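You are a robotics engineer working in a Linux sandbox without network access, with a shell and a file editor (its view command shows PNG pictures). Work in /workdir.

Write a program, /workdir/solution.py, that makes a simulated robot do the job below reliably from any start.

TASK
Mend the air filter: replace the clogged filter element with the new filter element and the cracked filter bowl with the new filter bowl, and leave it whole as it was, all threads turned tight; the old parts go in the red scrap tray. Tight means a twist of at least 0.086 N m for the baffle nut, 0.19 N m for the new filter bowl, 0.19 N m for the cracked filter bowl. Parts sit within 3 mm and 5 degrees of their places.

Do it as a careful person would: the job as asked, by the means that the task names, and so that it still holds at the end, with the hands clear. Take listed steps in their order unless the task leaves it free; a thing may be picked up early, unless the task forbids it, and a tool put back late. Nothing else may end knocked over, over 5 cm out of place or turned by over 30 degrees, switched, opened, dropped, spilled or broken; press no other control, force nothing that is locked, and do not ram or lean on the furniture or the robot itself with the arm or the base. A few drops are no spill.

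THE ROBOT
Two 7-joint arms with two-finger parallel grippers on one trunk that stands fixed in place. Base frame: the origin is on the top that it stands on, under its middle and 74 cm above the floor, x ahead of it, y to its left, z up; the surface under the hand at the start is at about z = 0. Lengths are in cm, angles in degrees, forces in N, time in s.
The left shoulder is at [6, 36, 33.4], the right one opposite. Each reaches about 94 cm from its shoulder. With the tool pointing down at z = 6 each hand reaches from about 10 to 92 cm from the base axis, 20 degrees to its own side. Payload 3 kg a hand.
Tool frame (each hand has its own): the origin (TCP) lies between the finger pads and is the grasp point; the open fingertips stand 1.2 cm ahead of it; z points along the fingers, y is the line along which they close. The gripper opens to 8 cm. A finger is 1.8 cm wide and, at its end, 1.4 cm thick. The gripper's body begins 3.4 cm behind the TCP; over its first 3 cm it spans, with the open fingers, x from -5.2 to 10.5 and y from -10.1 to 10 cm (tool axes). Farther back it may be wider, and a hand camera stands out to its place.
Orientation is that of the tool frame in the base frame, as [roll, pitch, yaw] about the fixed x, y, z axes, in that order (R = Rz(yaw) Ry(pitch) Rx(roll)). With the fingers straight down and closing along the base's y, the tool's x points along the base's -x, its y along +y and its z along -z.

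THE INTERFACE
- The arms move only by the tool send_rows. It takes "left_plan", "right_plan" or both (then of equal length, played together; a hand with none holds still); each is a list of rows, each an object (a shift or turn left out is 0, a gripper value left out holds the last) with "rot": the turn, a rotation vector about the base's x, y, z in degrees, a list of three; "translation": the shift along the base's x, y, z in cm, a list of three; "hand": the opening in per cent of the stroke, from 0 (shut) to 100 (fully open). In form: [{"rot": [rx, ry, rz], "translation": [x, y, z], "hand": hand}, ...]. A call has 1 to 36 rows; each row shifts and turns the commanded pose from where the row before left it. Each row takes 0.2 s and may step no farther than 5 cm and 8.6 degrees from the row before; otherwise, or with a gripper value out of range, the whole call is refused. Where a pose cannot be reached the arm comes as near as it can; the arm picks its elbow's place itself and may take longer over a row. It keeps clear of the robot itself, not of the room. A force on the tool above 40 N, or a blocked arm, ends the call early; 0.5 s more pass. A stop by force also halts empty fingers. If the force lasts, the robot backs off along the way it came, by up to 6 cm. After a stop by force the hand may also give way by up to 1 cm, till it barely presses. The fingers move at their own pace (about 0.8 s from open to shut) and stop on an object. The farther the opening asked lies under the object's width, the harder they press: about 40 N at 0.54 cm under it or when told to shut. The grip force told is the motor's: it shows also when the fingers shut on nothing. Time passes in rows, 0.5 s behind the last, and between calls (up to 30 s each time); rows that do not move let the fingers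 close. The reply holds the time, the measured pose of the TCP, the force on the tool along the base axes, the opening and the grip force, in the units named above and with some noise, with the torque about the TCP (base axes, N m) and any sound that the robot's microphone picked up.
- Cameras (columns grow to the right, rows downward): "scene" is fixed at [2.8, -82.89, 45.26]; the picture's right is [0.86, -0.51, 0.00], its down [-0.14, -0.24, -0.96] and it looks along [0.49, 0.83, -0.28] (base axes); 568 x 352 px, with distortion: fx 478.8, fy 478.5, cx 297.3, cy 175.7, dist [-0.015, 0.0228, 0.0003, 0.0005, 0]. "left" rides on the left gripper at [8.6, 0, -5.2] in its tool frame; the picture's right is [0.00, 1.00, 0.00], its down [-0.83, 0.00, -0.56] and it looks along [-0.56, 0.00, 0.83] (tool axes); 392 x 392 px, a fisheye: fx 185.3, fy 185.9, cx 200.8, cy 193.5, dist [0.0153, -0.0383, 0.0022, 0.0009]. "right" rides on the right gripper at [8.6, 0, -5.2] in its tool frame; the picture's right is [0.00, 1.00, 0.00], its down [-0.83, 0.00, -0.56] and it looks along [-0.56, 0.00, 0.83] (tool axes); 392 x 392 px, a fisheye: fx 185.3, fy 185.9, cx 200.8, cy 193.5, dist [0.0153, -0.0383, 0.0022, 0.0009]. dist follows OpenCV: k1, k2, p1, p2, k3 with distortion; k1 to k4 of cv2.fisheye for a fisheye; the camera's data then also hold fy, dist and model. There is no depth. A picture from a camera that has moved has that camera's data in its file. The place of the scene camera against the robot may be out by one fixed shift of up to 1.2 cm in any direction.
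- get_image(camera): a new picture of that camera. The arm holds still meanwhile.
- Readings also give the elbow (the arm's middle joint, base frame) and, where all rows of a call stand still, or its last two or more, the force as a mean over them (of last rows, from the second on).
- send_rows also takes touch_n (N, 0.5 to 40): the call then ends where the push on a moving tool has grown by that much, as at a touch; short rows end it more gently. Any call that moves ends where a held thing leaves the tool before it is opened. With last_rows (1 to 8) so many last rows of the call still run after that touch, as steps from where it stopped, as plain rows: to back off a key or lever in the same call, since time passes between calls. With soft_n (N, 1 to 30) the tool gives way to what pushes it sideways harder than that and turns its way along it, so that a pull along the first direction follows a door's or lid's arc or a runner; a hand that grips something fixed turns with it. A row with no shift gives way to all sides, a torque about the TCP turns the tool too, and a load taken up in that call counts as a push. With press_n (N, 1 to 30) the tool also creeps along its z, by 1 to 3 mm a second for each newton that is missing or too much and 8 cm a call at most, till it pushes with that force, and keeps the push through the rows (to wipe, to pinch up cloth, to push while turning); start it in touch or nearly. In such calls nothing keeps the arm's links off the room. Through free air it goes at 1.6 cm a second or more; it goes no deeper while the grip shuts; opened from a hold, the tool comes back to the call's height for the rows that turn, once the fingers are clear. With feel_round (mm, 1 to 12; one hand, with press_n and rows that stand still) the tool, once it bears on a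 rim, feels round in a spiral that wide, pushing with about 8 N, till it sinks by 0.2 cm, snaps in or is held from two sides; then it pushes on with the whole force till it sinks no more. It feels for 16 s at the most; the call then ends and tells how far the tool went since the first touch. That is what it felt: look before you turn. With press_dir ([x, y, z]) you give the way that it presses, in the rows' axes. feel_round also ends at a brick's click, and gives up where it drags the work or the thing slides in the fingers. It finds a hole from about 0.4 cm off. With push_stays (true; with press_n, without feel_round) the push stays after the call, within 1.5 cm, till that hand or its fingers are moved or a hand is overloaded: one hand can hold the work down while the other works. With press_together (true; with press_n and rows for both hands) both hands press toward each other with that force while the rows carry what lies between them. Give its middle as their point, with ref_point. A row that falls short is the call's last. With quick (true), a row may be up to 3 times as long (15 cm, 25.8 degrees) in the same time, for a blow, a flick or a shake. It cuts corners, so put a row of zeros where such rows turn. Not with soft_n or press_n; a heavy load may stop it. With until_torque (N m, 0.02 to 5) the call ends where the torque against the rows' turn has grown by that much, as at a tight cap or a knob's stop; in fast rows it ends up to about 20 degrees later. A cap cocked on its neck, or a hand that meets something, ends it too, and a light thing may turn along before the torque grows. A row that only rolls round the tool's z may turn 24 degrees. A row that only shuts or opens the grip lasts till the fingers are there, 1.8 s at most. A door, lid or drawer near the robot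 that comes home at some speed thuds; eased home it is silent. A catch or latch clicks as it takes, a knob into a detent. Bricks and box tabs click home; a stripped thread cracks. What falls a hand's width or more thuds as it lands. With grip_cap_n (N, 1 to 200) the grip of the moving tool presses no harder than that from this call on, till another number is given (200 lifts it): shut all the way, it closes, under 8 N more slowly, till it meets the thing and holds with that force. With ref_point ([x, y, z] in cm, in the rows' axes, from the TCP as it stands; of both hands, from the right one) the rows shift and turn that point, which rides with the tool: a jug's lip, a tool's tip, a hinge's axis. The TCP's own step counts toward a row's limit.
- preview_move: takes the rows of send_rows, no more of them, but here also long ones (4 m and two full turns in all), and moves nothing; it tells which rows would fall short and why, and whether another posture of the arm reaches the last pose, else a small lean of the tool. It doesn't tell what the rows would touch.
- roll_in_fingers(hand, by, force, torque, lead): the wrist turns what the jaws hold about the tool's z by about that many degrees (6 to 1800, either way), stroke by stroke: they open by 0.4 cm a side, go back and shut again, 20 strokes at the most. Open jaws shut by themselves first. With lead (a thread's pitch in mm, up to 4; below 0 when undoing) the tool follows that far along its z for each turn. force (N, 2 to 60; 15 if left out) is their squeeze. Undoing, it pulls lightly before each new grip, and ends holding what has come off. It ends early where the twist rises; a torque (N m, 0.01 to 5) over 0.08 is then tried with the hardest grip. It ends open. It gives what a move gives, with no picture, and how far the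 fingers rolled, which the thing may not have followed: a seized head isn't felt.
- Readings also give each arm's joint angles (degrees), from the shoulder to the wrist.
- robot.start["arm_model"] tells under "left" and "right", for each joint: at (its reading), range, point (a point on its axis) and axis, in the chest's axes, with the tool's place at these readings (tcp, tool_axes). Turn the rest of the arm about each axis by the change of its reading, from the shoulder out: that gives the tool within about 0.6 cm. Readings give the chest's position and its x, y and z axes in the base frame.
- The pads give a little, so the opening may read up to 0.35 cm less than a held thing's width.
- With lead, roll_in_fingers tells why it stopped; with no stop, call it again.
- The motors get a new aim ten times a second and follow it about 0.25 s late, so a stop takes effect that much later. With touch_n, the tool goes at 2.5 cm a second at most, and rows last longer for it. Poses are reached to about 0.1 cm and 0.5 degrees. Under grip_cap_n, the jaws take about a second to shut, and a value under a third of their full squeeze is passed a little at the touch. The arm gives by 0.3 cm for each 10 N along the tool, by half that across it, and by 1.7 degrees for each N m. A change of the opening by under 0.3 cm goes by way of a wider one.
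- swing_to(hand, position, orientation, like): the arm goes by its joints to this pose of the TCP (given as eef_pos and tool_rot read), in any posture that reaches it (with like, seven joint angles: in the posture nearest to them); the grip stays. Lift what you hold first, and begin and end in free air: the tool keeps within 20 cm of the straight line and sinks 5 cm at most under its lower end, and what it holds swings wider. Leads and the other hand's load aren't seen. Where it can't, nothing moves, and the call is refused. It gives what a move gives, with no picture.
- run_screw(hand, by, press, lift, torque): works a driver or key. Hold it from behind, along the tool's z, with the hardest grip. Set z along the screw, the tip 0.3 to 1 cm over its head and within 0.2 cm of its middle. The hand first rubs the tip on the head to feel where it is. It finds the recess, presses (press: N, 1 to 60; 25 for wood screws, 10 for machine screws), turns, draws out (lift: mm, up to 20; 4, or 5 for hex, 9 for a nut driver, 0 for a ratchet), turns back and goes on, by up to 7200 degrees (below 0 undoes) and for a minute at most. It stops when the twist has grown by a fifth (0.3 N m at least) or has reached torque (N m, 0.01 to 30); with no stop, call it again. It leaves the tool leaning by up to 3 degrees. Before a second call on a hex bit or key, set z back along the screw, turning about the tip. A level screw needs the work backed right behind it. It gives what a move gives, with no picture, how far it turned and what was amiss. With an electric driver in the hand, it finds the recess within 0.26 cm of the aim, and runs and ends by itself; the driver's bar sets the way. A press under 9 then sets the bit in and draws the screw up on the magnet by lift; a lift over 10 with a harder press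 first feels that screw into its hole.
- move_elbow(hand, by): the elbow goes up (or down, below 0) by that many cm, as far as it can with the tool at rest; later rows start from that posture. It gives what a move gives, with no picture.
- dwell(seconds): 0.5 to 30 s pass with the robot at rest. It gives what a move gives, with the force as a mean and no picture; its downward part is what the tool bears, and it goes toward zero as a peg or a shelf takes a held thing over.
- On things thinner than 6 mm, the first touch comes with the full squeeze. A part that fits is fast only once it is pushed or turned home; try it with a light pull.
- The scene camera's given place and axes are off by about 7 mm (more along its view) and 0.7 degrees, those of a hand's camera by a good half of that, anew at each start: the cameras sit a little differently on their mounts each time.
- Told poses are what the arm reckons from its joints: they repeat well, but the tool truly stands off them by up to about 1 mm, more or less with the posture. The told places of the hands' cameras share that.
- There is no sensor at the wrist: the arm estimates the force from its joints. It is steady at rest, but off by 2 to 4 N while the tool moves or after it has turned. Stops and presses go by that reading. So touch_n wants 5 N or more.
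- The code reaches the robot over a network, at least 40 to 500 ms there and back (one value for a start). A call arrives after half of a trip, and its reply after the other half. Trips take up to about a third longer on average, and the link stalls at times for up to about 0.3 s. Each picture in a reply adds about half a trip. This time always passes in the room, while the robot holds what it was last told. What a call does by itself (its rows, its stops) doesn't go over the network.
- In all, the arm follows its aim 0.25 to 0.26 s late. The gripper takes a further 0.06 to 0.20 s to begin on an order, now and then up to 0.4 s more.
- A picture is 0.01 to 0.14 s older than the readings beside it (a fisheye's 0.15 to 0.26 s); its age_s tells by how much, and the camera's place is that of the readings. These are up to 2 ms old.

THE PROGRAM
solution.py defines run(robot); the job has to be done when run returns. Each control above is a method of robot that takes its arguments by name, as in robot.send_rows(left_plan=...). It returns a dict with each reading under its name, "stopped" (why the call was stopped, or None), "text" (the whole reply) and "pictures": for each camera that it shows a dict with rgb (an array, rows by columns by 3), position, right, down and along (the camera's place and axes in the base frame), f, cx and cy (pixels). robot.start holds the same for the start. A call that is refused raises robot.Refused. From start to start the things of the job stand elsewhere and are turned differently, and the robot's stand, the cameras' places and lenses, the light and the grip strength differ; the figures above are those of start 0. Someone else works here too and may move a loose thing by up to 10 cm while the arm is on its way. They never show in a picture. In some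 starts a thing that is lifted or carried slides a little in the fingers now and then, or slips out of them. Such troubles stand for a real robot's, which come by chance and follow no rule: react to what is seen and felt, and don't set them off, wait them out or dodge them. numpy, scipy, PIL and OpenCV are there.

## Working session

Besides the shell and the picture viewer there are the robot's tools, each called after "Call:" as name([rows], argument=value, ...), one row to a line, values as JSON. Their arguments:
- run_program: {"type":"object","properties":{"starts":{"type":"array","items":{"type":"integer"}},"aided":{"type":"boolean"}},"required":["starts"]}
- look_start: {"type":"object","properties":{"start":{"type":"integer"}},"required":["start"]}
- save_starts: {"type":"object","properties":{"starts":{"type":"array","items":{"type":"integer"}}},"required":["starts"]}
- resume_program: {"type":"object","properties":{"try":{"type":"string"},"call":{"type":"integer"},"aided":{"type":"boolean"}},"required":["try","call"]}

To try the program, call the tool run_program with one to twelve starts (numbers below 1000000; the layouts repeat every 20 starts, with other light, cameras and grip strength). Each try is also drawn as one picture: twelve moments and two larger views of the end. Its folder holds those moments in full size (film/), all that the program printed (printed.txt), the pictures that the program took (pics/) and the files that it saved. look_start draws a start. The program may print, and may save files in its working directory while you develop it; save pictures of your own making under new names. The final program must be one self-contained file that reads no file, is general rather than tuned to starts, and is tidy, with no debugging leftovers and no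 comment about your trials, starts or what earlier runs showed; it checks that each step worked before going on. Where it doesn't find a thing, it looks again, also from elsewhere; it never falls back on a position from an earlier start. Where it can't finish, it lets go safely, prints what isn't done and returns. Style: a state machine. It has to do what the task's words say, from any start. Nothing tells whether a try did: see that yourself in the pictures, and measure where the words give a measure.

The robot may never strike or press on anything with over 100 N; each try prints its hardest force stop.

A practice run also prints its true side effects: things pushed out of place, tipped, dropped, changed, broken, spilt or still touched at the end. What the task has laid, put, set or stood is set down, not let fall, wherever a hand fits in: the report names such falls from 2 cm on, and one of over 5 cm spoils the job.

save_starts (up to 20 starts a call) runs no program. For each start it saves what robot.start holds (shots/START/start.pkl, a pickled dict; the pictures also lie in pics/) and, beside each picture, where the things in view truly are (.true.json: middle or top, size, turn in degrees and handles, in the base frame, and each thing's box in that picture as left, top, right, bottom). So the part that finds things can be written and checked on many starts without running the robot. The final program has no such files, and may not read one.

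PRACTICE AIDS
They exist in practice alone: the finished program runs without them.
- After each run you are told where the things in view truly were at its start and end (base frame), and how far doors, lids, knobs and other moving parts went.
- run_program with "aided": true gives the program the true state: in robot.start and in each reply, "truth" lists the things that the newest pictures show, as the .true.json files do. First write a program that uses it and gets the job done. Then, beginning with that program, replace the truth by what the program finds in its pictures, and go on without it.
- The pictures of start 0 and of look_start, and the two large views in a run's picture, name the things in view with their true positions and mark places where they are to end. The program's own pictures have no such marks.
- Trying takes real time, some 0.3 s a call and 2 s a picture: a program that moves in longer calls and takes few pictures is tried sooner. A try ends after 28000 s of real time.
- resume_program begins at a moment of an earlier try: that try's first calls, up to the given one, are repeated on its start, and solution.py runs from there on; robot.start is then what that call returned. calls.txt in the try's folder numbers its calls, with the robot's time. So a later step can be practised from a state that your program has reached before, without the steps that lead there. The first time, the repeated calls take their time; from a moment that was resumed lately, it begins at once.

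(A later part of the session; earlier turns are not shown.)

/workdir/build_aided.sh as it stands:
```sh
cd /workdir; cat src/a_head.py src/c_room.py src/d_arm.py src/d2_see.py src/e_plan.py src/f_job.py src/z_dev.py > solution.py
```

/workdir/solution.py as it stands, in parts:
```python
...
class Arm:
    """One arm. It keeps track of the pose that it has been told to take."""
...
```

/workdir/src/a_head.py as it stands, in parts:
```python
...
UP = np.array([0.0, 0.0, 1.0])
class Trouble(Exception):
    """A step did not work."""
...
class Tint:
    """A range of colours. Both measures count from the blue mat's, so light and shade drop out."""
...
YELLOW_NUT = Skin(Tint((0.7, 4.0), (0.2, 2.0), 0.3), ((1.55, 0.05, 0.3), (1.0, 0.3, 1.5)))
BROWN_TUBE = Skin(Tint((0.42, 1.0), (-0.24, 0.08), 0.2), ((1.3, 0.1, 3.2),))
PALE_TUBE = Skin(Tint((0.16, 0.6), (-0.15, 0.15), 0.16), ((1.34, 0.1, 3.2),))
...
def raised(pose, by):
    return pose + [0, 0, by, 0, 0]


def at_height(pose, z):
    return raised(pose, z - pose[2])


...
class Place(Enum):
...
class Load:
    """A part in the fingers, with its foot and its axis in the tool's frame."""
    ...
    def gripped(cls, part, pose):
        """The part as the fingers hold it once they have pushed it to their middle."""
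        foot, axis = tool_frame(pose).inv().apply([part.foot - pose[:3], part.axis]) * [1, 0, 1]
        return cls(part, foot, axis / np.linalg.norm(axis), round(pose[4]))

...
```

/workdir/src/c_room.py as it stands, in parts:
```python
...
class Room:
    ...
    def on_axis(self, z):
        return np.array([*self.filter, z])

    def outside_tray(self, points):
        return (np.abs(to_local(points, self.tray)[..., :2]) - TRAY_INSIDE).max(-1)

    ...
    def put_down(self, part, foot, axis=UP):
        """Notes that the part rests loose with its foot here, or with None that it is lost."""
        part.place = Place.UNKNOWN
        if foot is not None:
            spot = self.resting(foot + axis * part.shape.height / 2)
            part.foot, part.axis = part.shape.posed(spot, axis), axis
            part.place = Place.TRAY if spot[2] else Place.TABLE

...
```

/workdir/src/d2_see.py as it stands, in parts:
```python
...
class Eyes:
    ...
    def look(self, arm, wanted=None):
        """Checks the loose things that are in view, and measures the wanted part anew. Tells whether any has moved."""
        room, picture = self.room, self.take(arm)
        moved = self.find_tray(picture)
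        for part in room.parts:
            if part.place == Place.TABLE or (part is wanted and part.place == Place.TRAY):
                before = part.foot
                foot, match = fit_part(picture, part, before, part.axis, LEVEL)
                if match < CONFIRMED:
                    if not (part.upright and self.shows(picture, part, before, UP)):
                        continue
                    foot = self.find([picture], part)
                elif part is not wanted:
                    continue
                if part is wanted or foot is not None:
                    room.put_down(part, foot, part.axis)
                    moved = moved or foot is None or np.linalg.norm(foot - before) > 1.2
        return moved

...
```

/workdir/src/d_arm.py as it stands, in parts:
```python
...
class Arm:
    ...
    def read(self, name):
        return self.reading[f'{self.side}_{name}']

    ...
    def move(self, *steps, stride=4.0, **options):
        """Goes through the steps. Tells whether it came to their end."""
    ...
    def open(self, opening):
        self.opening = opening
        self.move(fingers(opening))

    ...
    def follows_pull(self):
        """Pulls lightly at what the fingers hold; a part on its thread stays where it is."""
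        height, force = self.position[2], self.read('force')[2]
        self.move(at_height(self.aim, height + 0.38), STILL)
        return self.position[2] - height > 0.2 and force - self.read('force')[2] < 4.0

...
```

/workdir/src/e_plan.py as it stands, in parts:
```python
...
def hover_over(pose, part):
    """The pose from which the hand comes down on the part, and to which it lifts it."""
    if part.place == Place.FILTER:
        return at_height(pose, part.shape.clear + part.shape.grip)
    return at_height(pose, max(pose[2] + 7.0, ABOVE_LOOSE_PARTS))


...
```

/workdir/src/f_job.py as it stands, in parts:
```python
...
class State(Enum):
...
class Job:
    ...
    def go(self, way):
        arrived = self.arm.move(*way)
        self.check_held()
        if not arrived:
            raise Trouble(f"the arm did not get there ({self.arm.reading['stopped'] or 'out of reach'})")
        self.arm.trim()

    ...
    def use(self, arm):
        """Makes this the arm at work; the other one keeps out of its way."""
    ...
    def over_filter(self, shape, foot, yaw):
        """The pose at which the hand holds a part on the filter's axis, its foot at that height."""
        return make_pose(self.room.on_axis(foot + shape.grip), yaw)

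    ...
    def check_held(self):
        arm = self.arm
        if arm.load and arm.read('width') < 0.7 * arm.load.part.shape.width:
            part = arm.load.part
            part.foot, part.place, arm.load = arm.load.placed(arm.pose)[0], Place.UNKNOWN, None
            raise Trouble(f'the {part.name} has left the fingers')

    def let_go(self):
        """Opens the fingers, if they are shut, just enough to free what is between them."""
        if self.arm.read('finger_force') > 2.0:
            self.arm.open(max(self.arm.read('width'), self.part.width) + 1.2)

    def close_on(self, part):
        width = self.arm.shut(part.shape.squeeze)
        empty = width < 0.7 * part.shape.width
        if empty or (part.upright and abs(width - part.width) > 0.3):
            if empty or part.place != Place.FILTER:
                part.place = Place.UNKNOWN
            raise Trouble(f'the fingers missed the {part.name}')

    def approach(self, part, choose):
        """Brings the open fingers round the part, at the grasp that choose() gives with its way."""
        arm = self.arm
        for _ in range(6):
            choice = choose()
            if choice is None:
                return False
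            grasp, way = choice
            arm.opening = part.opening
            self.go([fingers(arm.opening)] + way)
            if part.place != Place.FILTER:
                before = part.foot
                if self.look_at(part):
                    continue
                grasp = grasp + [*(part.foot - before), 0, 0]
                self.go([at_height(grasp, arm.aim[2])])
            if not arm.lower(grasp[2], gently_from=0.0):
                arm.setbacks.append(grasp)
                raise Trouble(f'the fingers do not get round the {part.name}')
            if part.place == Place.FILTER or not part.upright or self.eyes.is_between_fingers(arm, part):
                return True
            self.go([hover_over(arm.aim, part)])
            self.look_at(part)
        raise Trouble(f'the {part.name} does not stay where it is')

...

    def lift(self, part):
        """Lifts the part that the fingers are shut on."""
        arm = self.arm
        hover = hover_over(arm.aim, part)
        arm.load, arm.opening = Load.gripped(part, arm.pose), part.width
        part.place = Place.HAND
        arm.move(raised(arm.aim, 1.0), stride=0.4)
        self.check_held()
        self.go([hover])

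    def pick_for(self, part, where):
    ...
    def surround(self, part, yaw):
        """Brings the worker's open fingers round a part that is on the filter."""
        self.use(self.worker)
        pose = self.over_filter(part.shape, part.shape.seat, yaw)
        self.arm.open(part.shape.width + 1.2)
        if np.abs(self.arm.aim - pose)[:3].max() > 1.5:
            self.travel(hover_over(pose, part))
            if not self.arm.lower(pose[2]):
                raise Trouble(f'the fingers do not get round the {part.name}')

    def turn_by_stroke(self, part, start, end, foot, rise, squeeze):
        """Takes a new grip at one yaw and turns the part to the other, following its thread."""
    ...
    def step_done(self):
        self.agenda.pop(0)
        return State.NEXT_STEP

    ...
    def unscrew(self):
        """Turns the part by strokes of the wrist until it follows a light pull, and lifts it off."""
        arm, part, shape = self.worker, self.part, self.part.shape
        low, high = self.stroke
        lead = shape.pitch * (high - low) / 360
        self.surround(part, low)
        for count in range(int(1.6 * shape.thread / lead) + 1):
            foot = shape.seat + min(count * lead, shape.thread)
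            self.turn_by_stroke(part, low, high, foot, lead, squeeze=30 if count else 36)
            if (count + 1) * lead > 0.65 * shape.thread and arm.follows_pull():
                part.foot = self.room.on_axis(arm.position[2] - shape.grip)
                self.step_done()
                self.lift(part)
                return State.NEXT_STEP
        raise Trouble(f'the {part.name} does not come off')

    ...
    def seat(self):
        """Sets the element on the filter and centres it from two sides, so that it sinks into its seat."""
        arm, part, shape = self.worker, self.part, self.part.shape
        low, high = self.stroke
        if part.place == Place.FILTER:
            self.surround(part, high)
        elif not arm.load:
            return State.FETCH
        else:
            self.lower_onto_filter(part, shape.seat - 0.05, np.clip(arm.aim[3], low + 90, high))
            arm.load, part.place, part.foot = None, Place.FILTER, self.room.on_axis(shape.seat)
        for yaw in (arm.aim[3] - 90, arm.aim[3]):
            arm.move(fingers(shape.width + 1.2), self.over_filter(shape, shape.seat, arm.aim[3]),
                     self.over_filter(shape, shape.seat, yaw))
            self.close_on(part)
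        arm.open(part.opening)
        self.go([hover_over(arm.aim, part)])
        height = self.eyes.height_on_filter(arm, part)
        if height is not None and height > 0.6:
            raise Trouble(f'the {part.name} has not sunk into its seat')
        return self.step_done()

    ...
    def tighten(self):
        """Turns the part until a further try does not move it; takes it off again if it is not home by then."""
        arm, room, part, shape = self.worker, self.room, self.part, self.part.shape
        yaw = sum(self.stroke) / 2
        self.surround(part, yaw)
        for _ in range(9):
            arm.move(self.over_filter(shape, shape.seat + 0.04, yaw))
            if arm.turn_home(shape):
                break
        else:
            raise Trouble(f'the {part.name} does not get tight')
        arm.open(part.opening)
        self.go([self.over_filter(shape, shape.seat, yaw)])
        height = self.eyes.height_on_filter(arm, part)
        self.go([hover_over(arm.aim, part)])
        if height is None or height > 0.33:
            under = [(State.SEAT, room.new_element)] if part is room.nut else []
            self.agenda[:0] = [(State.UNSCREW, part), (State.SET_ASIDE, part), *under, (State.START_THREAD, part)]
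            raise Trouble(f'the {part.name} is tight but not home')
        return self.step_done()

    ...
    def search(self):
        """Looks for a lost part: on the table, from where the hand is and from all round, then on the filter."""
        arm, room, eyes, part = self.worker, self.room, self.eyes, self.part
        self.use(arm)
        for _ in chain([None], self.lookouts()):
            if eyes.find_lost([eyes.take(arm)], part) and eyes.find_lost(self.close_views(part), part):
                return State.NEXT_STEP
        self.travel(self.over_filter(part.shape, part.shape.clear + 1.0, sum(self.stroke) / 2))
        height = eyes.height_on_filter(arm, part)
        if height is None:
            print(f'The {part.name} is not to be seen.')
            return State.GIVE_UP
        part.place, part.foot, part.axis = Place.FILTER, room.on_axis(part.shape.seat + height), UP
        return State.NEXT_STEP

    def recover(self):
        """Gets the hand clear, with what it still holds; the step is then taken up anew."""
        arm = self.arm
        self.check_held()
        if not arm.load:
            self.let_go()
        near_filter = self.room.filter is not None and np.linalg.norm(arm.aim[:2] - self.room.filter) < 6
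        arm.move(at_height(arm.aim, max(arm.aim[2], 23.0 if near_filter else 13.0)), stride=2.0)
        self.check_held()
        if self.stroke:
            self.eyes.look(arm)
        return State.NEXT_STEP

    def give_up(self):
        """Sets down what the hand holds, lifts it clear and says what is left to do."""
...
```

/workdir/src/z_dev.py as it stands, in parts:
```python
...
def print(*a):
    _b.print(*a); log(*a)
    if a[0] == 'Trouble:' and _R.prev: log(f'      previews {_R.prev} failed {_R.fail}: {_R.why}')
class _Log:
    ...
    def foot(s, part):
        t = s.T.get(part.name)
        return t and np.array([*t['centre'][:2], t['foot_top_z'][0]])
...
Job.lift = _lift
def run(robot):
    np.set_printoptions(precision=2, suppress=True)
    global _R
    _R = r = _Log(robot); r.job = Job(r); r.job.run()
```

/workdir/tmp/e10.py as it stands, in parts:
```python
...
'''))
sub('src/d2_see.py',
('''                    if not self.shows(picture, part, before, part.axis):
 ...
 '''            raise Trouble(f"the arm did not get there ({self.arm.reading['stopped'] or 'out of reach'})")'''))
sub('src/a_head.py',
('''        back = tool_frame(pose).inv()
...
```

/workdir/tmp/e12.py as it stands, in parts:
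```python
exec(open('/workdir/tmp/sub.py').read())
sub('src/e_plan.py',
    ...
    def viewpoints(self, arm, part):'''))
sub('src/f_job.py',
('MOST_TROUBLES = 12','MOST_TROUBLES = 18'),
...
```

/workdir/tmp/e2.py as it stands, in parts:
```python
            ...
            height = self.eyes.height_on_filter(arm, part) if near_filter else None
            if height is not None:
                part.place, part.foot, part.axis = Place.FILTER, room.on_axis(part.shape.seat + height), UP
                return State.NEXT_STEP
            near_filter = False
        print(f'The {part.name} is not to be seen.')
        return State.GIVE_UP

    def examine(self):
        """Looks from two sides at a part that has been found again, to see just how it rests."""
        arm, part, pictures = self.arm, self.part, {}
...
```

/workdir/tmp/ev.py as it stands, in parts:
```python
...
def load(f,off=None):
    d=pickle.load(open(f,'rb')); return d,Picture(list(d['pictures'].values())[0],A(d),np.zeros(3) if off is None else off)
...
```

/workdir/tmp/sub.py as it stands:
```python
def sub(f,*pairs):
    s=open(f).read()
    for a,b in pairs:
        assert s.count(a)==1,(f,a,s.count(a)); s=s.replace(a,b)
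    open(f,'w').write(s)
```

```bash
cd /workdir && cp -r src old/src_ctx6 && cat > tmp/e1.py <<'EOF'
exec(open('/workdir/tmp/sub.py').read())
sub('src/a_head.py',("Tint((0.42, 1.0), (-0.24, 0.08), 0.2)","Tint((0.42, 1.0), (-0.2, 0.08), 0.16)"))
sub('src/f_job.py',
('''    def lift(self, part):
        """Lifts the part that the fingers are shut on."""
        arm = self.arm
        hover = hover_over(arm.aim, part)
        arm.load, arm.opening = Load.gripped(part, arm.pose), part.width
        part.place = Place.HAND
        arm.move(raised(arm.aim, 1.0), stride=0.4)
        self.check_held()
        self.go([hover])
''','''    def leave_on_filter(self, part, foot):
        self.arm.load, part.place, part.foot, part.axis = None, Place.FILTER, self.room.on_axis(foot), UP

    def ease_up(self, limit):
        """Starts upward with the load, feeling its way, and gives it up if the filter's thread holds it back."""
        arm, part = self.arm, self.arm.load.part
        free = arm.move(at_height(arm.aim, min(arm.aim[2] + 3.0, limit)), stride=0.5, touch_n=12.0)
        self.check_held()
        entry = part.shape.seat + part.shape.thread
        if not free and part.shape.thread and np.abs(arm.aim - self.over_filter(part.shape, entry, 0))[:3].max() < 3.0:
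            self.leave_on_filter(part, entry - 0.1)
            self.agenda.insert(0, (State.UNSCREW, part))
            raise Trouble(f'the {part.name} is still on its thread')

    def lift(self, part):
        """Lifts the part that the fingers are shut on."""
        arm = self.arm
        hover = hover_over(arm.aim, part)
        arm.load, arm.opening = Load.gripped(part, arm.pose), part.width
        part.place = Place.HAND
        self.ease_up(hover[2])
        self.go([hover])
'''),
("        pose = self.over_filter(part.shape, part.shape.seat, yaw)\n","        pose = self.over_filter(part.shape, part.foot[2], yaw)\n"),
('''            foot = shape.seat + min(count * lead, shape.thread)
            self.turn_by_stroke(part, low, high, foot, lead, squeeze=30 if count else 36)
            if (count + 1) * lead > 0.65 * shape.thread and arm.follows_pull():
''','''            foot = min(part.foot[2] + count * lead, shape.seat + shape.thread)
            self.turn_by_stroke(part, low, high, foot, lead, squeeze=30 if count else 36)
            if foot + lead > shape.seat + 0.65 * shape.thread and arm.follows_pull():
'''),
('''            arm.load, part.place, part.foot = None, Place.FILTER, self.room.on_axis(shape.seat)
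        for yaw''','''            self.leave_on_filter(part, shape.seat)
        for yaw'''),
('''        arm.load, part.place, part.foot = None, Place.FILTER, self.room.on_axis(shape.seat)
        self.step_done()''','''        self.leave_on_filter(part, shape.seat)
        self.step_done()'''),
('''        for _ in range(9):
            arm.move(self.over_filter(shape, shape.seat + 0.04, yaw))''','''        for _ in range(9):
            self.let_go()
            arm.move(self.over_filter(shape, shape.seat + 0.04, yaw))'''),
('''        if height is None or height > 0.33:
''','''        if height is None or height > 0.33:
            self.leave_on_filter(part, shape.seat + min(height or 0.0, shape.thread))
'''),
('''        if height is None:
            print(f'The {part.name} is not to be seen.')
            return State.GIVE_UP
        part.place, part.foot, part.axis = Place.FILTER, room.on_axis(part.shape.seat + height), UP
        return State.NEXT_STEP
''','''        if height is not None:
            self.leave_on_filter(part, part.shape.seat + height)
        elif self.agenda[0][0] == State.SCRAP and room.outside_tray(last_known) < 0:
            room.put_down(part, last_known)   # it left the fingers over the tray and is nowhere else
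        else:
            print(f'The {part.name} is not to be seen.')
            return State.GIVE_UP
        return State.NEXT_STEP
'''),
('''        arm, room, eyes, part = self.worker, self.room, self.eyes, self.part
        self.use(arm)
''','''        arm, room, eyes, part = self.worker, self.room, self.eyes, self.part
        last_known = part.middle
        self.use(arm)
'''),
('''        if not arm.load:
            self.let_go()
        near_filter = self.room.filter is not None and np.linalg.norm(arm.aim[:2] - self.room.filter) < 6
        arm.move(at_height(arm.aim, max(arm.aim[2], 23.0 if near_filter else 13.0)), stride=2.0)
''','''        near_filter = self.room.filter is not None and np.linalg.norm(arm.aim[:2] - self.room.filter) < 6
        z = max(arm.aim[2], 23.0 if near_filter else 13.0)
        if arm.load:
            self.ease_up(z)
        else:
            self.let_go()
        arm.move(at_height(arm.aim, z), stride=2.0)
'''))
sub('src/d2_see.py',
('''                if part is wanted or foot is not None:
''','''                if foot is not None or (part is wanted and part.place == Place.TABLE):
'''))
EOF
cat tmp/sub.py; python3 tmp/e1.py; grep -n "def look" -A20 src/d2_see.py; cat tmp/mock.py | head -150
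```

```text
def sub(f,*pairs):
    s=open(f).read()
    for a,b in pairs:
        assert s.count(a)==1,(f,a,s.count(a)); s=s.replace(a,b)
    open(f,'w').write(s)
282:    def look(self, arm, wanted=None):
283-        """Checks the loose things that are in view, and measures the wanted part anew. Tells whether any has moved."""
284-        room, picture = self.room, self.take(arm)
285-        moved = self.find_tray(picture)
286-        for part in room.parts:
287-            if part.place == Place.TABLE or (part is wanted and part.place == Place.TRAY):
288-                before = part.foot
289-                foot, match = fit_part(picture, part, before, part.axis, LEVEL)
290-                if match < CONFIRMED:
291-                    if not (part.upright and self.shows(picture, part, before, UP)):
292-                        continue
293-                    foot = self.find([picture], part)
294-                elif part is not wanted:
295-                    continue
296-                if foot is not None or (part is wanted and part.place == Place.TABLE):
297-                    room.put_down(part, foot, part.axis)
298-                    moved = moved or foot is None or np.linalg.norm(foot - before) > 1.2
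299-        return moved
300-
301-    def is_between_fingers(self, arm, part):
302-        picture = self.take(arm)
import sys, pickle, json, glob, os, time, numpy as np
from scipy.spatial.transform import Rotation as R
os.makedirs('/tmp/mock', exist_ok=True); os.chdir('/tmp/mock')
src = open('/workdir/solution.py').read()
G = {}; exec(compile(src, 'solution.py', 'exec'), G)
G['_pickle'] = type('P', (), dict(dump=staticmethod(lambda *a: None)))
Place, UP, heading = G['Place'], G['UP'], G['heading']
class Eyes:
    def __init__(s, robot, room): s.robot, s.room, s.overviews = robot, room, []
    def take(s, arm): return None
    def find(s, *a): return None
    def find_lost(s, pictures, part):
        t = s.robot.r.things[part.name]; axis = t.get('axis', UP)
        s.room.put_down(part, np.array([*t['centre'][:2], 0]) - axis * part.shape.height / 2, axis); return True
    def look(s, arm, wanted=None):
        room, T, moved = s.room, s.robot.r.things, False
        for p in room.parts:
            if p.place in (Place.TABLE, Place.TRAY) or (p.place == Place.UNKNOWN and not s.robot.job.stroke):
                t = T[p.name]
                if p is wanted and not arm.load and s.robot.r.shove(p, room, arm): moved = True
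                s.find_lost(None, p)
        return moved
    def survey(s, arm):
        room, T = s.room, s.robot.r.things; s.overviews.append(1)
        room.set_filter(np.array(T[room.old_bowl.name]['centre'][:2])); room.far_edge = room.filter[0] + 40
        t = T['red scrap tray']; room.tray = np.array([*t.get('top', t.get('centre'))[:2], t['yaw']])
        t = T['leaflet']; yaw = t['yaw'] + 90; room.leaflet = np.array([*(np.array(t['centre']) - heading(yaw) * 9.65)[:2], yaw])
        s.look(arm); return True
    def calibrate(s, *a): pass
    def find_filter(s, *a): pass
    def is_between_fingers(s, *a): return True
    def height_on_filter(s, *a): return 0
    def height_above(s, *a): return 0
G['Eyes'] = Eyes
FALL = float(os.environ.get('FALL', 0)); SHOVE = float(os.environ.get('SHOVE', 0)); rng = np.random.default_rng(int(os.environ.get('SEED', 0)))
class Mock:
    def shove(s, p, room, arm):
        if p.place != Place.TABLE or rng.random() >= SHOVE or p.name in s.turn or sys._getframe(3).f_code.co_name != 'approach': return False
        s.turn[p.name] = 1
        for _ in range(50):
            q = p.foot + heading(rng.uniform(0, 360)) * rng.uniform(8, 10)
            if min(room.gaps(q + UP * .3, p), room.outside_tray(q), G['robot_gap'](q)) > p.shape.radius + 1.5:
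                s.things[p.name]['centre'][:2] = list(q[:2]); print('shove', q[:2], end=' '); return True
    def align(s, h):
        T = s.things[s.held]; a = T.get('axis', UP); y = s.r[h].apply([0, 1, 0])
        if abs(a @ y) < 0.7:
            l = a * [1, 1, 0]; m = l - y * (l @ y)
            if np.linalg.norm(l) > 0.1: T['axis'] = m / np.linalg.norm(m) * np.linalg.norm(l) + a * UP
    def swing_to(s, **k): return s.reply()
    class Refused(Exception): pass
    def __init__(s, n):
        s.start = pickle.load(open(f'/workdir/shots/{n}/start.pkl', 'rb'))
        s.things = {}
        for f in glob.glob(f'/workdir/shots/{n}/pics/*.true.json'):
            for t in json.load(open(f))['things']: s.things[t['name']] = t
        L = LAY[n]
        def part(name, xy, z, h): s.things[name] = dict(name=name, centre=[*xy, z + h / 2], foot_top_z=[z, z + h], tilt=0, yaw=0, h=h)
        part('cracked filter bowl', L[0], 9, 8.6); part('baffle nut', L[0], 13.6, 1.6); part('clogged filter element', L[0], 10.4, 3.2)
        part('new filter element', L[1], 0, 3.2); part('new filter bowl', L[2], 0, 8.6)
        s.things.setdefault('red scrap tray', dict(name='red scrap tray', top=[*L[3], .4], yaw=-90))
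        s.p = {h: np.array(s.start[h + '_eef_pos'], float) for h in ('left', 'right')}
        s.r = {h: R.from_euler('xyz', s.start[h + '_tool_rot'], degrees=True) for h in ('left', 'right')}
        s.w = dict(left=8, right=8); s.held = None; s.t = 0; s.turn = {}
    def reply(s):
        d = dict(stopped=None, text='', time=s.t, truth=list(s.things.values()), pictures={})
        for h in s.p:
            d.update({h + '_eef_pos': list(np.round(s.p[h], 2)), h + '_tool_rot': list(s.r[h].as_euler('xyz', degrees=True)), h + '_force': [0, 0, s.fz], h + '_wrist_torque': [0, 0, 0], h + '_width': s.w[h], h + '_finger_force': 10 * (s.held is not None or s.w[h] == 0)})
        return d
    fz = 0
    def get_image(s, camera): return s.reply()
    def preview_move(s, **k):
        (h, plan), = k.items(); h = h[:-5]; p, r = s.p[h].copy(), s.r[h]
        sh = np.array([6, 36 if h == 'left' else -36, 33.4])
        for row in plan:
            for _ in range(10):
                p = p + np.array(row.get('translation', [0, 0, 0])) / 10; r = R.from_rotvec(np.array(row.get('rot', [0, 0, 0])) / 10, degrees=True) * r
                w = p - 20.7 * r.as_matrix()[:, 2]
                z = r.as_matrix()[:, 2]; u = sh - w; u = u - z * (u @ z); W = w + 8.8 * u / np.linalg.norm(u)
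                if np.linalg.norm(w - sh) < 30.1 or np.hypot(*w[:2]) < 8 or np.linalg.norm(W - sh) > 71.2: return dict(text='no')
        return {'every row is in reach': True}
    def roll_in_fingers(s, **k):
        d = s.reply(); d['stopped'] = 'twist'; d['fingers rolled'] = 2; return d
    def send_rows(s, **k):
        h = 'left' if 'left_plan' in k else 'right'
        for row in k[h + '_plan']:
            t = np.array(row.get('translation', [0, 0, 0.])); s.p[h] = s.p[h] + t; s.t += .2
            s.r[h] = R.from_rotvec(row.get('rot', [0, 0, 0]), degrees=True) * s.r[h]
            if s.held:
                T = s.things[s.held]; T['centre'] = list(np.array(T['centre']) + t); T['foot_top_z'] = [z + t[2] for z in T['foot_top_z']]
            if 'hand' in row:
                if s.held and s.turned is not None:
                    T = s.things[s.held]; axis = (s.r[h] * s.turned).apply(T.get('axis', UP)); lean = np.degrees(np.arccos(np.clip(axis[2], -1, 1))); shape = job.job.part.shape
                    if len(shape.sections) == 1 and lean > 90: lean, axis = 180 - lean, -axis
                    lean = min(shape.leans, key=lambda l: abs(l - lean)); T['axis'] = G['leaning'](lean, np.degrees(np.arctan2(axis[1], axis[0])))
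                s.w[h] = row['hand'] * .08; s.held = None
                if row['hand'] == 0:
                    s.held = job.job.part.name; s.w[h] = job.job.part.width; s.turned = s.r[h].inv(); s.align(h); T = s.things[s.held]; T['centre'] = [*s.p[h][:2], T['centre'][2]]
        p = job.job.part; room = job.job.room
        if s.held and job.job.arm.load and len(k[h + '_plan']) > 5 and s.p[h][2] > 9 and 'touch_n' not in k and ('f', p.name) not in s.turn and rng.random() < FALL:
            s.turn['f', p.name] = 1
            for _ in range(99):
                q = np.array([*s.p[h][:2], 0]) + heading(rng.uniform(0, 360)) * rng.uniform(0, 15); axis = G['leaning'](rng.choice(p.shape.leans[1:]), rng.uniform(0, 360))
                edge = G['rims'](p.shape, p.shape.posed(room.resting(q), axis), axis)
                if min(room.gaps(edge, p).min(), G['robot_gap'](edge).min()) > 0.2: break
            s.things[s.held].update(centre=[*q[:2], 1], axis=axis); print('FALL', q[:2], axis, end=' '); s.held = None; s.w[h] = 0
        s.fz = -10 if len(k[h + '_plan']) == 2 and k[h + '_plan'][1] == {} and 'translation' in k[h + '_plan'][0] and job.job.agenda[0][0].name == 'START_THREAD' else 0
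        return s.reply()
LAY = [eval('[' + l.replace(';', ',') + ']') for l in '''(32,16);(50.5,12.1);(23.9,-2.9);(32,-15)|(27,21);(27.2,5);(36.5,12.4);(27,-10)|(32,11);(26.3,.2);(17.1,-.6);(32,-20)|(27,11);(11.5,2.6);(37.6,7.8);(38.6,-12.3)|(17,21);(29.9,24);(21.4,9.2);(19.3,-3.4)|(32,6);(47.5,-17.5);(9.8,-2.9);(32,-25)|(32,16);(27.7,1.2);(40.8,.5);(32,-15)|(32,16);(23.9,24.4);(30.6,3.4);(32,-15)|(17,16);(9.3,1.1);(32.4,-.2);(17,-15)|(22,16);(11.6,11.7);(34.8,8.8);(30.3,-9.7)|(32,6);(29.4,17.2);(50.8,-11.1);(27.6,-17.8)|(22,6);(31.5,7.6);(12.5,10);(22,-25)|(32,21);(22.4,19.5);(33.9,33.2);(32,-10)|(27,21);(16.7,13.6);(36.2,16.8);(27,-10)|(17,11);(1.5,10.1);(18.1,-2);(17,-20)|(27,6);(37,2.8);(37.7,-4.5);(32.2,-19.7)|(12,6);(15.9,-3.4);(24.1,4.2);(7.7,-17.3)|(27,11);(34.1,18.9);(28,-6.7);(27,-20)|(22,11);(26.4,-4.1);(9,4.6);(22,-20)|(22,16);(8.7,20.1);(34.1,1.2);(16.8,-1.8)'''.split('|')]
if __name__ == '__main__':
  np.set_printoptions(precision=1, suppress=True)
  for n in [int(a) for a in sys.argv[1:] if a != '-v'] or range(20):
    t = time.time(); print(n, end=': ')
    G['_R'] = job = G['_Log'](Mock(n)); job.job = G['Job'](job); job.job.run(); print(job.job.stroke, end=' ')
    print('%.0fs' % (time.time() - t))
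```

```bash
cd /workdir && python3 - <<'EOF'
exec(open('/workdir/tmp/sub.py').read())
sub('src/f_job.py',
('''        raise Trouble(f'the {part.name} does not stay where it is')''','''        part.place = Place.UNKNOWN
        raise Trouble(f'the {part.name} does not stay where it is')'''))
EOF
sh build_aided.sh && timeout 500 python3 tmp/mock.py 0 3 4 8 14 2>&1 | cut -c1-200
```

```text
0: ^cb ^bn ^ce ^cb ^ne ^bn ^nb The filter is mended.
(0.0, 180.0) 2s
3: ^cb ^bn ^ce ^cb ^ne ^bn ^nb The filter is mended.
(0.0, 180.0) 2s
4: ^cb ^bn ^ce ^cb ^ne ^bn ^nb The filter is mended.
(0.0, 180.0) 2s
8: ^cb ^bn ^ce(-15) ^cb(-30) ^ne ^bn ^nb The filter is mended.
(0.0, 180.0) 2s
14: ^cb ^bn ^ce(-30) ^cbL ^ne(-15) ^ne ^bn ^nb The filter is mended.
(0.0, 180.0) 3s
```

```bash
cd /workdir && python3 - <<'EOF'
exec(open('/workdir/tmp/sub.py').read())
sub('src/z_dev.py',
('''def run(robot):''','''_FAKE = []
_fp = Arm.follows_pull
def _follows(self):
    out = _fp(self); key = (_R.job.agenda[0][0].name, _R.job.part.name)
    if key in _FAKE and not out:
        _FAKE.remove(key); print('#FAKE', *key); return True
    return out
Arm.follows_pull = _follows
def run(robot):'''))
EOF
sh build_aided.sh; sed -i "s/^_FAKE = \[\]/_FAKE = [('UNSCREW','cracked filter bowl'),('UNSCREW','baffle nut'),('START_THREAD','baffle nut'),('START_THREAD','new filter bowl')]/" solution.py; grep -n "^_FAKE" solution.py
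```

```text
1673:_FAKE = [('UNSCREW','cracked filter bowl'),('UNSCREW','baffle nut'),('START_THREAD','baffle nut'),('START_THREAD','new filter bowl')]
```

Call:
run_program(starts=[234,236,260], aided=true)

```text
start 234: the program ran to its end; ended at 421 s after 233 calls; force stops 0; side effects: none; picture: runs/032_start234/film.png
truly, at the start (base frame, cm): new filter element middle [1.5, 10.1, 1.6], turned 51.0 degrees; new filter bowl middle [18.1, -2.0, 4.3], turned 71.0 degrees; cracked filter bowl middle [17.0, 11.0, 13.3], turned -90.0 degrees; red scrap tray top [17.0, -20.0, 0.4], turned -90.0 degrees; leaflet middle [45.0, 14.6, 13.3], turned -79.0 degrees
truly, at the end (base frame, cm): new filter element middle [7.7, 8.8, 1.6], turned 52.0 degrees; baffle nut middle [44.1, -32.0, 0.8], turned -170.0 degrees; new filter bowl middle [36.0, -20.0, 4.3], turned 24.0 degrees; clogged filter element middle [17.2, -15.9, 2.0], turned -90.0 degrees; cracked filter bowl middle [15.7, -19.2, 4.7], turned -29.0 degrees; red scrap tray top [17.0, -20.0, 0.4], turned -90.0 degrees; red scrap tray middle [17.0, -20.0, 1.3], turned -90.0 degrees; leaflet middle [45.0, 14.6, 13.3], turned -79.0 degrees
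#FAKE UNSCREW cracked filter bowl
^cb Trouble: the cracked filter bowl is still on its thread
^cb #FAKE UNSCREW baffle nut
^bn Trouble: the baffle nut is still on its thread
^bn ^ce(-30) ^cbL #SLID p017 cracked filter bowl [ 0.44  0.01 -0.03] 0
moved #OFF p017 clogged filter element [ 4.62 -2.5   0.  ]
#SLID p018 cracked filter bowl [ 0.47  0.01 -0.04] 0
#OFF p018 clogged filter element [ 4.62 -2.5   0.  ]
#SLID p019 cracked filter bowl [ 0.46  0.05 -0.04] 0
h? Trouble: something is in the way of the cracked filter bowl
#SLID p020 cracked filter bowl [ 0.43  0.01 -0.  ] 0
#OFF p020 clogged filter element [ 4.72 -2.5   0.  ]
#SLID p021 cracked filter bowl [ 0.46 -0.07 -0.01] 0
#OFF p021 clogged filter element [ 4.72 -2.5   0.  ]
#OFF p022 clogged filter element [ 4.72 -2.5   0.  ]
#OFF p023 clogged filter element [ 4.72 -2.5   0.  ]
moved #OFF p025 clogged filter element [ 4.72 -2.5   0.  ]
Trouble: the new filter element is out of reach
moved #OFF p026 cracked filter bowl [ 2.16 -2.86  0.  ]
make_way #OFF p027 cracked filter bowl [ 2.16 -2.86  0.  ]
^nb #SLID p029 new filter bowl [ 0.03 -0.03  1.26] 0
#OFF p029 cracked filter bowl [ 2.16 -2.86  0.  ]
#SLID p030 new filter bowl [0.03 0.01 1.25] 0
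h-0.04 #OFF p031 cracked filter bowl [ 2.16 -2.86  0.  ]
Trouble: the new filter element is out of reach
#OFF p032 cracked filter bowl [ 2.16 -2.86  0.  ]
Trouble: the new filter element is out of reach
#OFF p033 cracked filter bowl [ 2.16 -2.86  0.  ]
Trouble: the new filter element is out of reach
#OFF p034 cracked filter bowl [ 2.16 -2.86  0.  ]
Trouble: the new filter element is out of reach
#OFF p035 cracked filter bowl [ 2.16 -2.86  0.  ]
Trouble: the new filter element is out of reach
#OFF p036 cracked filter bowl [ 2.16 -2.86  0.  ]
Trouble: the new filter element is out of reach
#OFF p037 cracked filter bowl [ 2.16 -2.86  0.  ]
Trouble: the new filter element is out of reach
give_up Not done: seat (new filter element)
Not done: start thread (baffle nut)
Not done: tighten (baffle nut)
Not done: start thread (new filter bowl)
Not done: tighten (new filter bowl)
Not done: inspect (new filter bowl)

start 236: the program ran to its end; ended at 753 s after 372 calls; force stops 0; side effects: none; picture: runs/032_start236/film.png
truly, at the start (base frame, cm): new filter element middle [15.9, -3.4, 1.6], turned 117.0 degrees; new filter bowl middle [24.1, 4.2, 4.3], turned 30.0 degrees; cracked filter bowl middle [12.0, 6.0, 13.3], turned -90.0 degrees; red scrap tray top [7.7, -17.3, 0.4], turned 91.0 degrees; leaflet middle [40.8, 7.4, 13.3], turned -84.0 degrees
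truly, at the end (base frame, cm): new filter element middle [12.0, 6.0, 12.0], turned -6.0 degrees; baffle nut middle [12.0, 6.0, 14.4], turned -175.0 degrees; new filter bowl middle [12.0, 6.0, 13.3], turned -26.0 degrees; clogged filter element middle [8.1, -19.6, 2.0], turned -60.0 degrees; cracked filter bowl middle [10.7, -15.4, 4.7], turned -44.0 degrees; red scrap tray top [7.7, -17.3, 0.4], turned 91.0 degrees; leaflet middle [40.8, 7.4, 13.3], turned -84.0 degrees; red scrap tray middle [7.7, -17.3, 1.3], turned 91.0 degrees
#FAKE UNSCREW cracked filter bowl
^cb Trouble: the cracked filter bowl is still on its thread
^cb #FAKE UNSCREW baffle nut
^bn Trouble: the baffle nut is still on its thread
^bn ^ceL ^cbL ^neL(-30) #SLID p020 new filter element [ 0.13 -0.03  0.37] 0
^ne h0.14 ^bn #FAKE START_THREAD baffle nut
Trouble: the baffle nut has not taken its thread
Trouble: the baffle nut has left the fingers
search h0.57 ^bn Trouble: the baffle nut is still on its thread
^bn #SLID p039 baffle nut [0.08 0.04 0.84] 1
^bn h0.03 ^nb #FAKE START_THREAD new filter bowl
Trouble: the new filter bowl has not taken its thread
Trouble: the new filter bowl is still on its thread
^nb ^nb h0.04 The filter is mended.

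start 260: the program ran to its end; ended at 748 s after 331 calls; force stops 0; side effects: none; picture: runs/032_start260/film.png
truly, at the start (base frame, cm): new filter element middle [50.5, 12.1, 1.6], turned 72.0 degrees; new filter bowl middle [23.9, -2.9, 4.3], turned 43.0 degrees; cracked filter bowl middle [32.0, 16.0, 13.3], turned -90.0 degrees; red scrap tray top [32.0, -15.0, 0.4], turned -90.0 degrees; leaflet middle [65.7, 12.3, 13.3], turned -88.0 degrees
truly, at the end (base frame, cm): new filter element middle [32.0, 16.0, 12.0], turned 147.0 degrees; baffle nut middle [32.0, 16.0, 14.4], turned -174.0 degrees; new filter bowl middle [32.0, 16.0, 13.3], turned 132.0 degrees; clogged filter element middle [32.1, -12.8, 2.0], turned -91.0 degrees; cracked filter bowl middle [34.6, -18.7, 4.7], turned 2.0 degrees; red scrap tray top [32.0, -15.0, 0.4], turned -90.0 degrees; red scrap tray middle [32.0, -15.0, 1.3], turned -90.0 degrees
#FAKE UNSCREW cracked filter bowl
^cb Trouble: the cracked filter bowl is still on its thread
^cb #FAKE UNSCREW baffle nut
^bn Trouble: the baffle nut is still on its thread
^bn ^ce ^cb ^ne h-0.06 ^bn #FAKE START_THREAD baffle nut
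Trouble: the baffle nut has not taken its thread
Trouble: the baffle nut is still on its thread
Trouble: the fingers missed the baffle nut
Trouble: the fingers missed the baffle nut
^bn ^bn h0.01 ^nb #FAKE START_THREAD new filter bowl
Trouble: the new filter bowl has not taken its thread
Trouble: the new filter bowl is still on its thread
^nb ^nb h0.00 The filter is mended.
```

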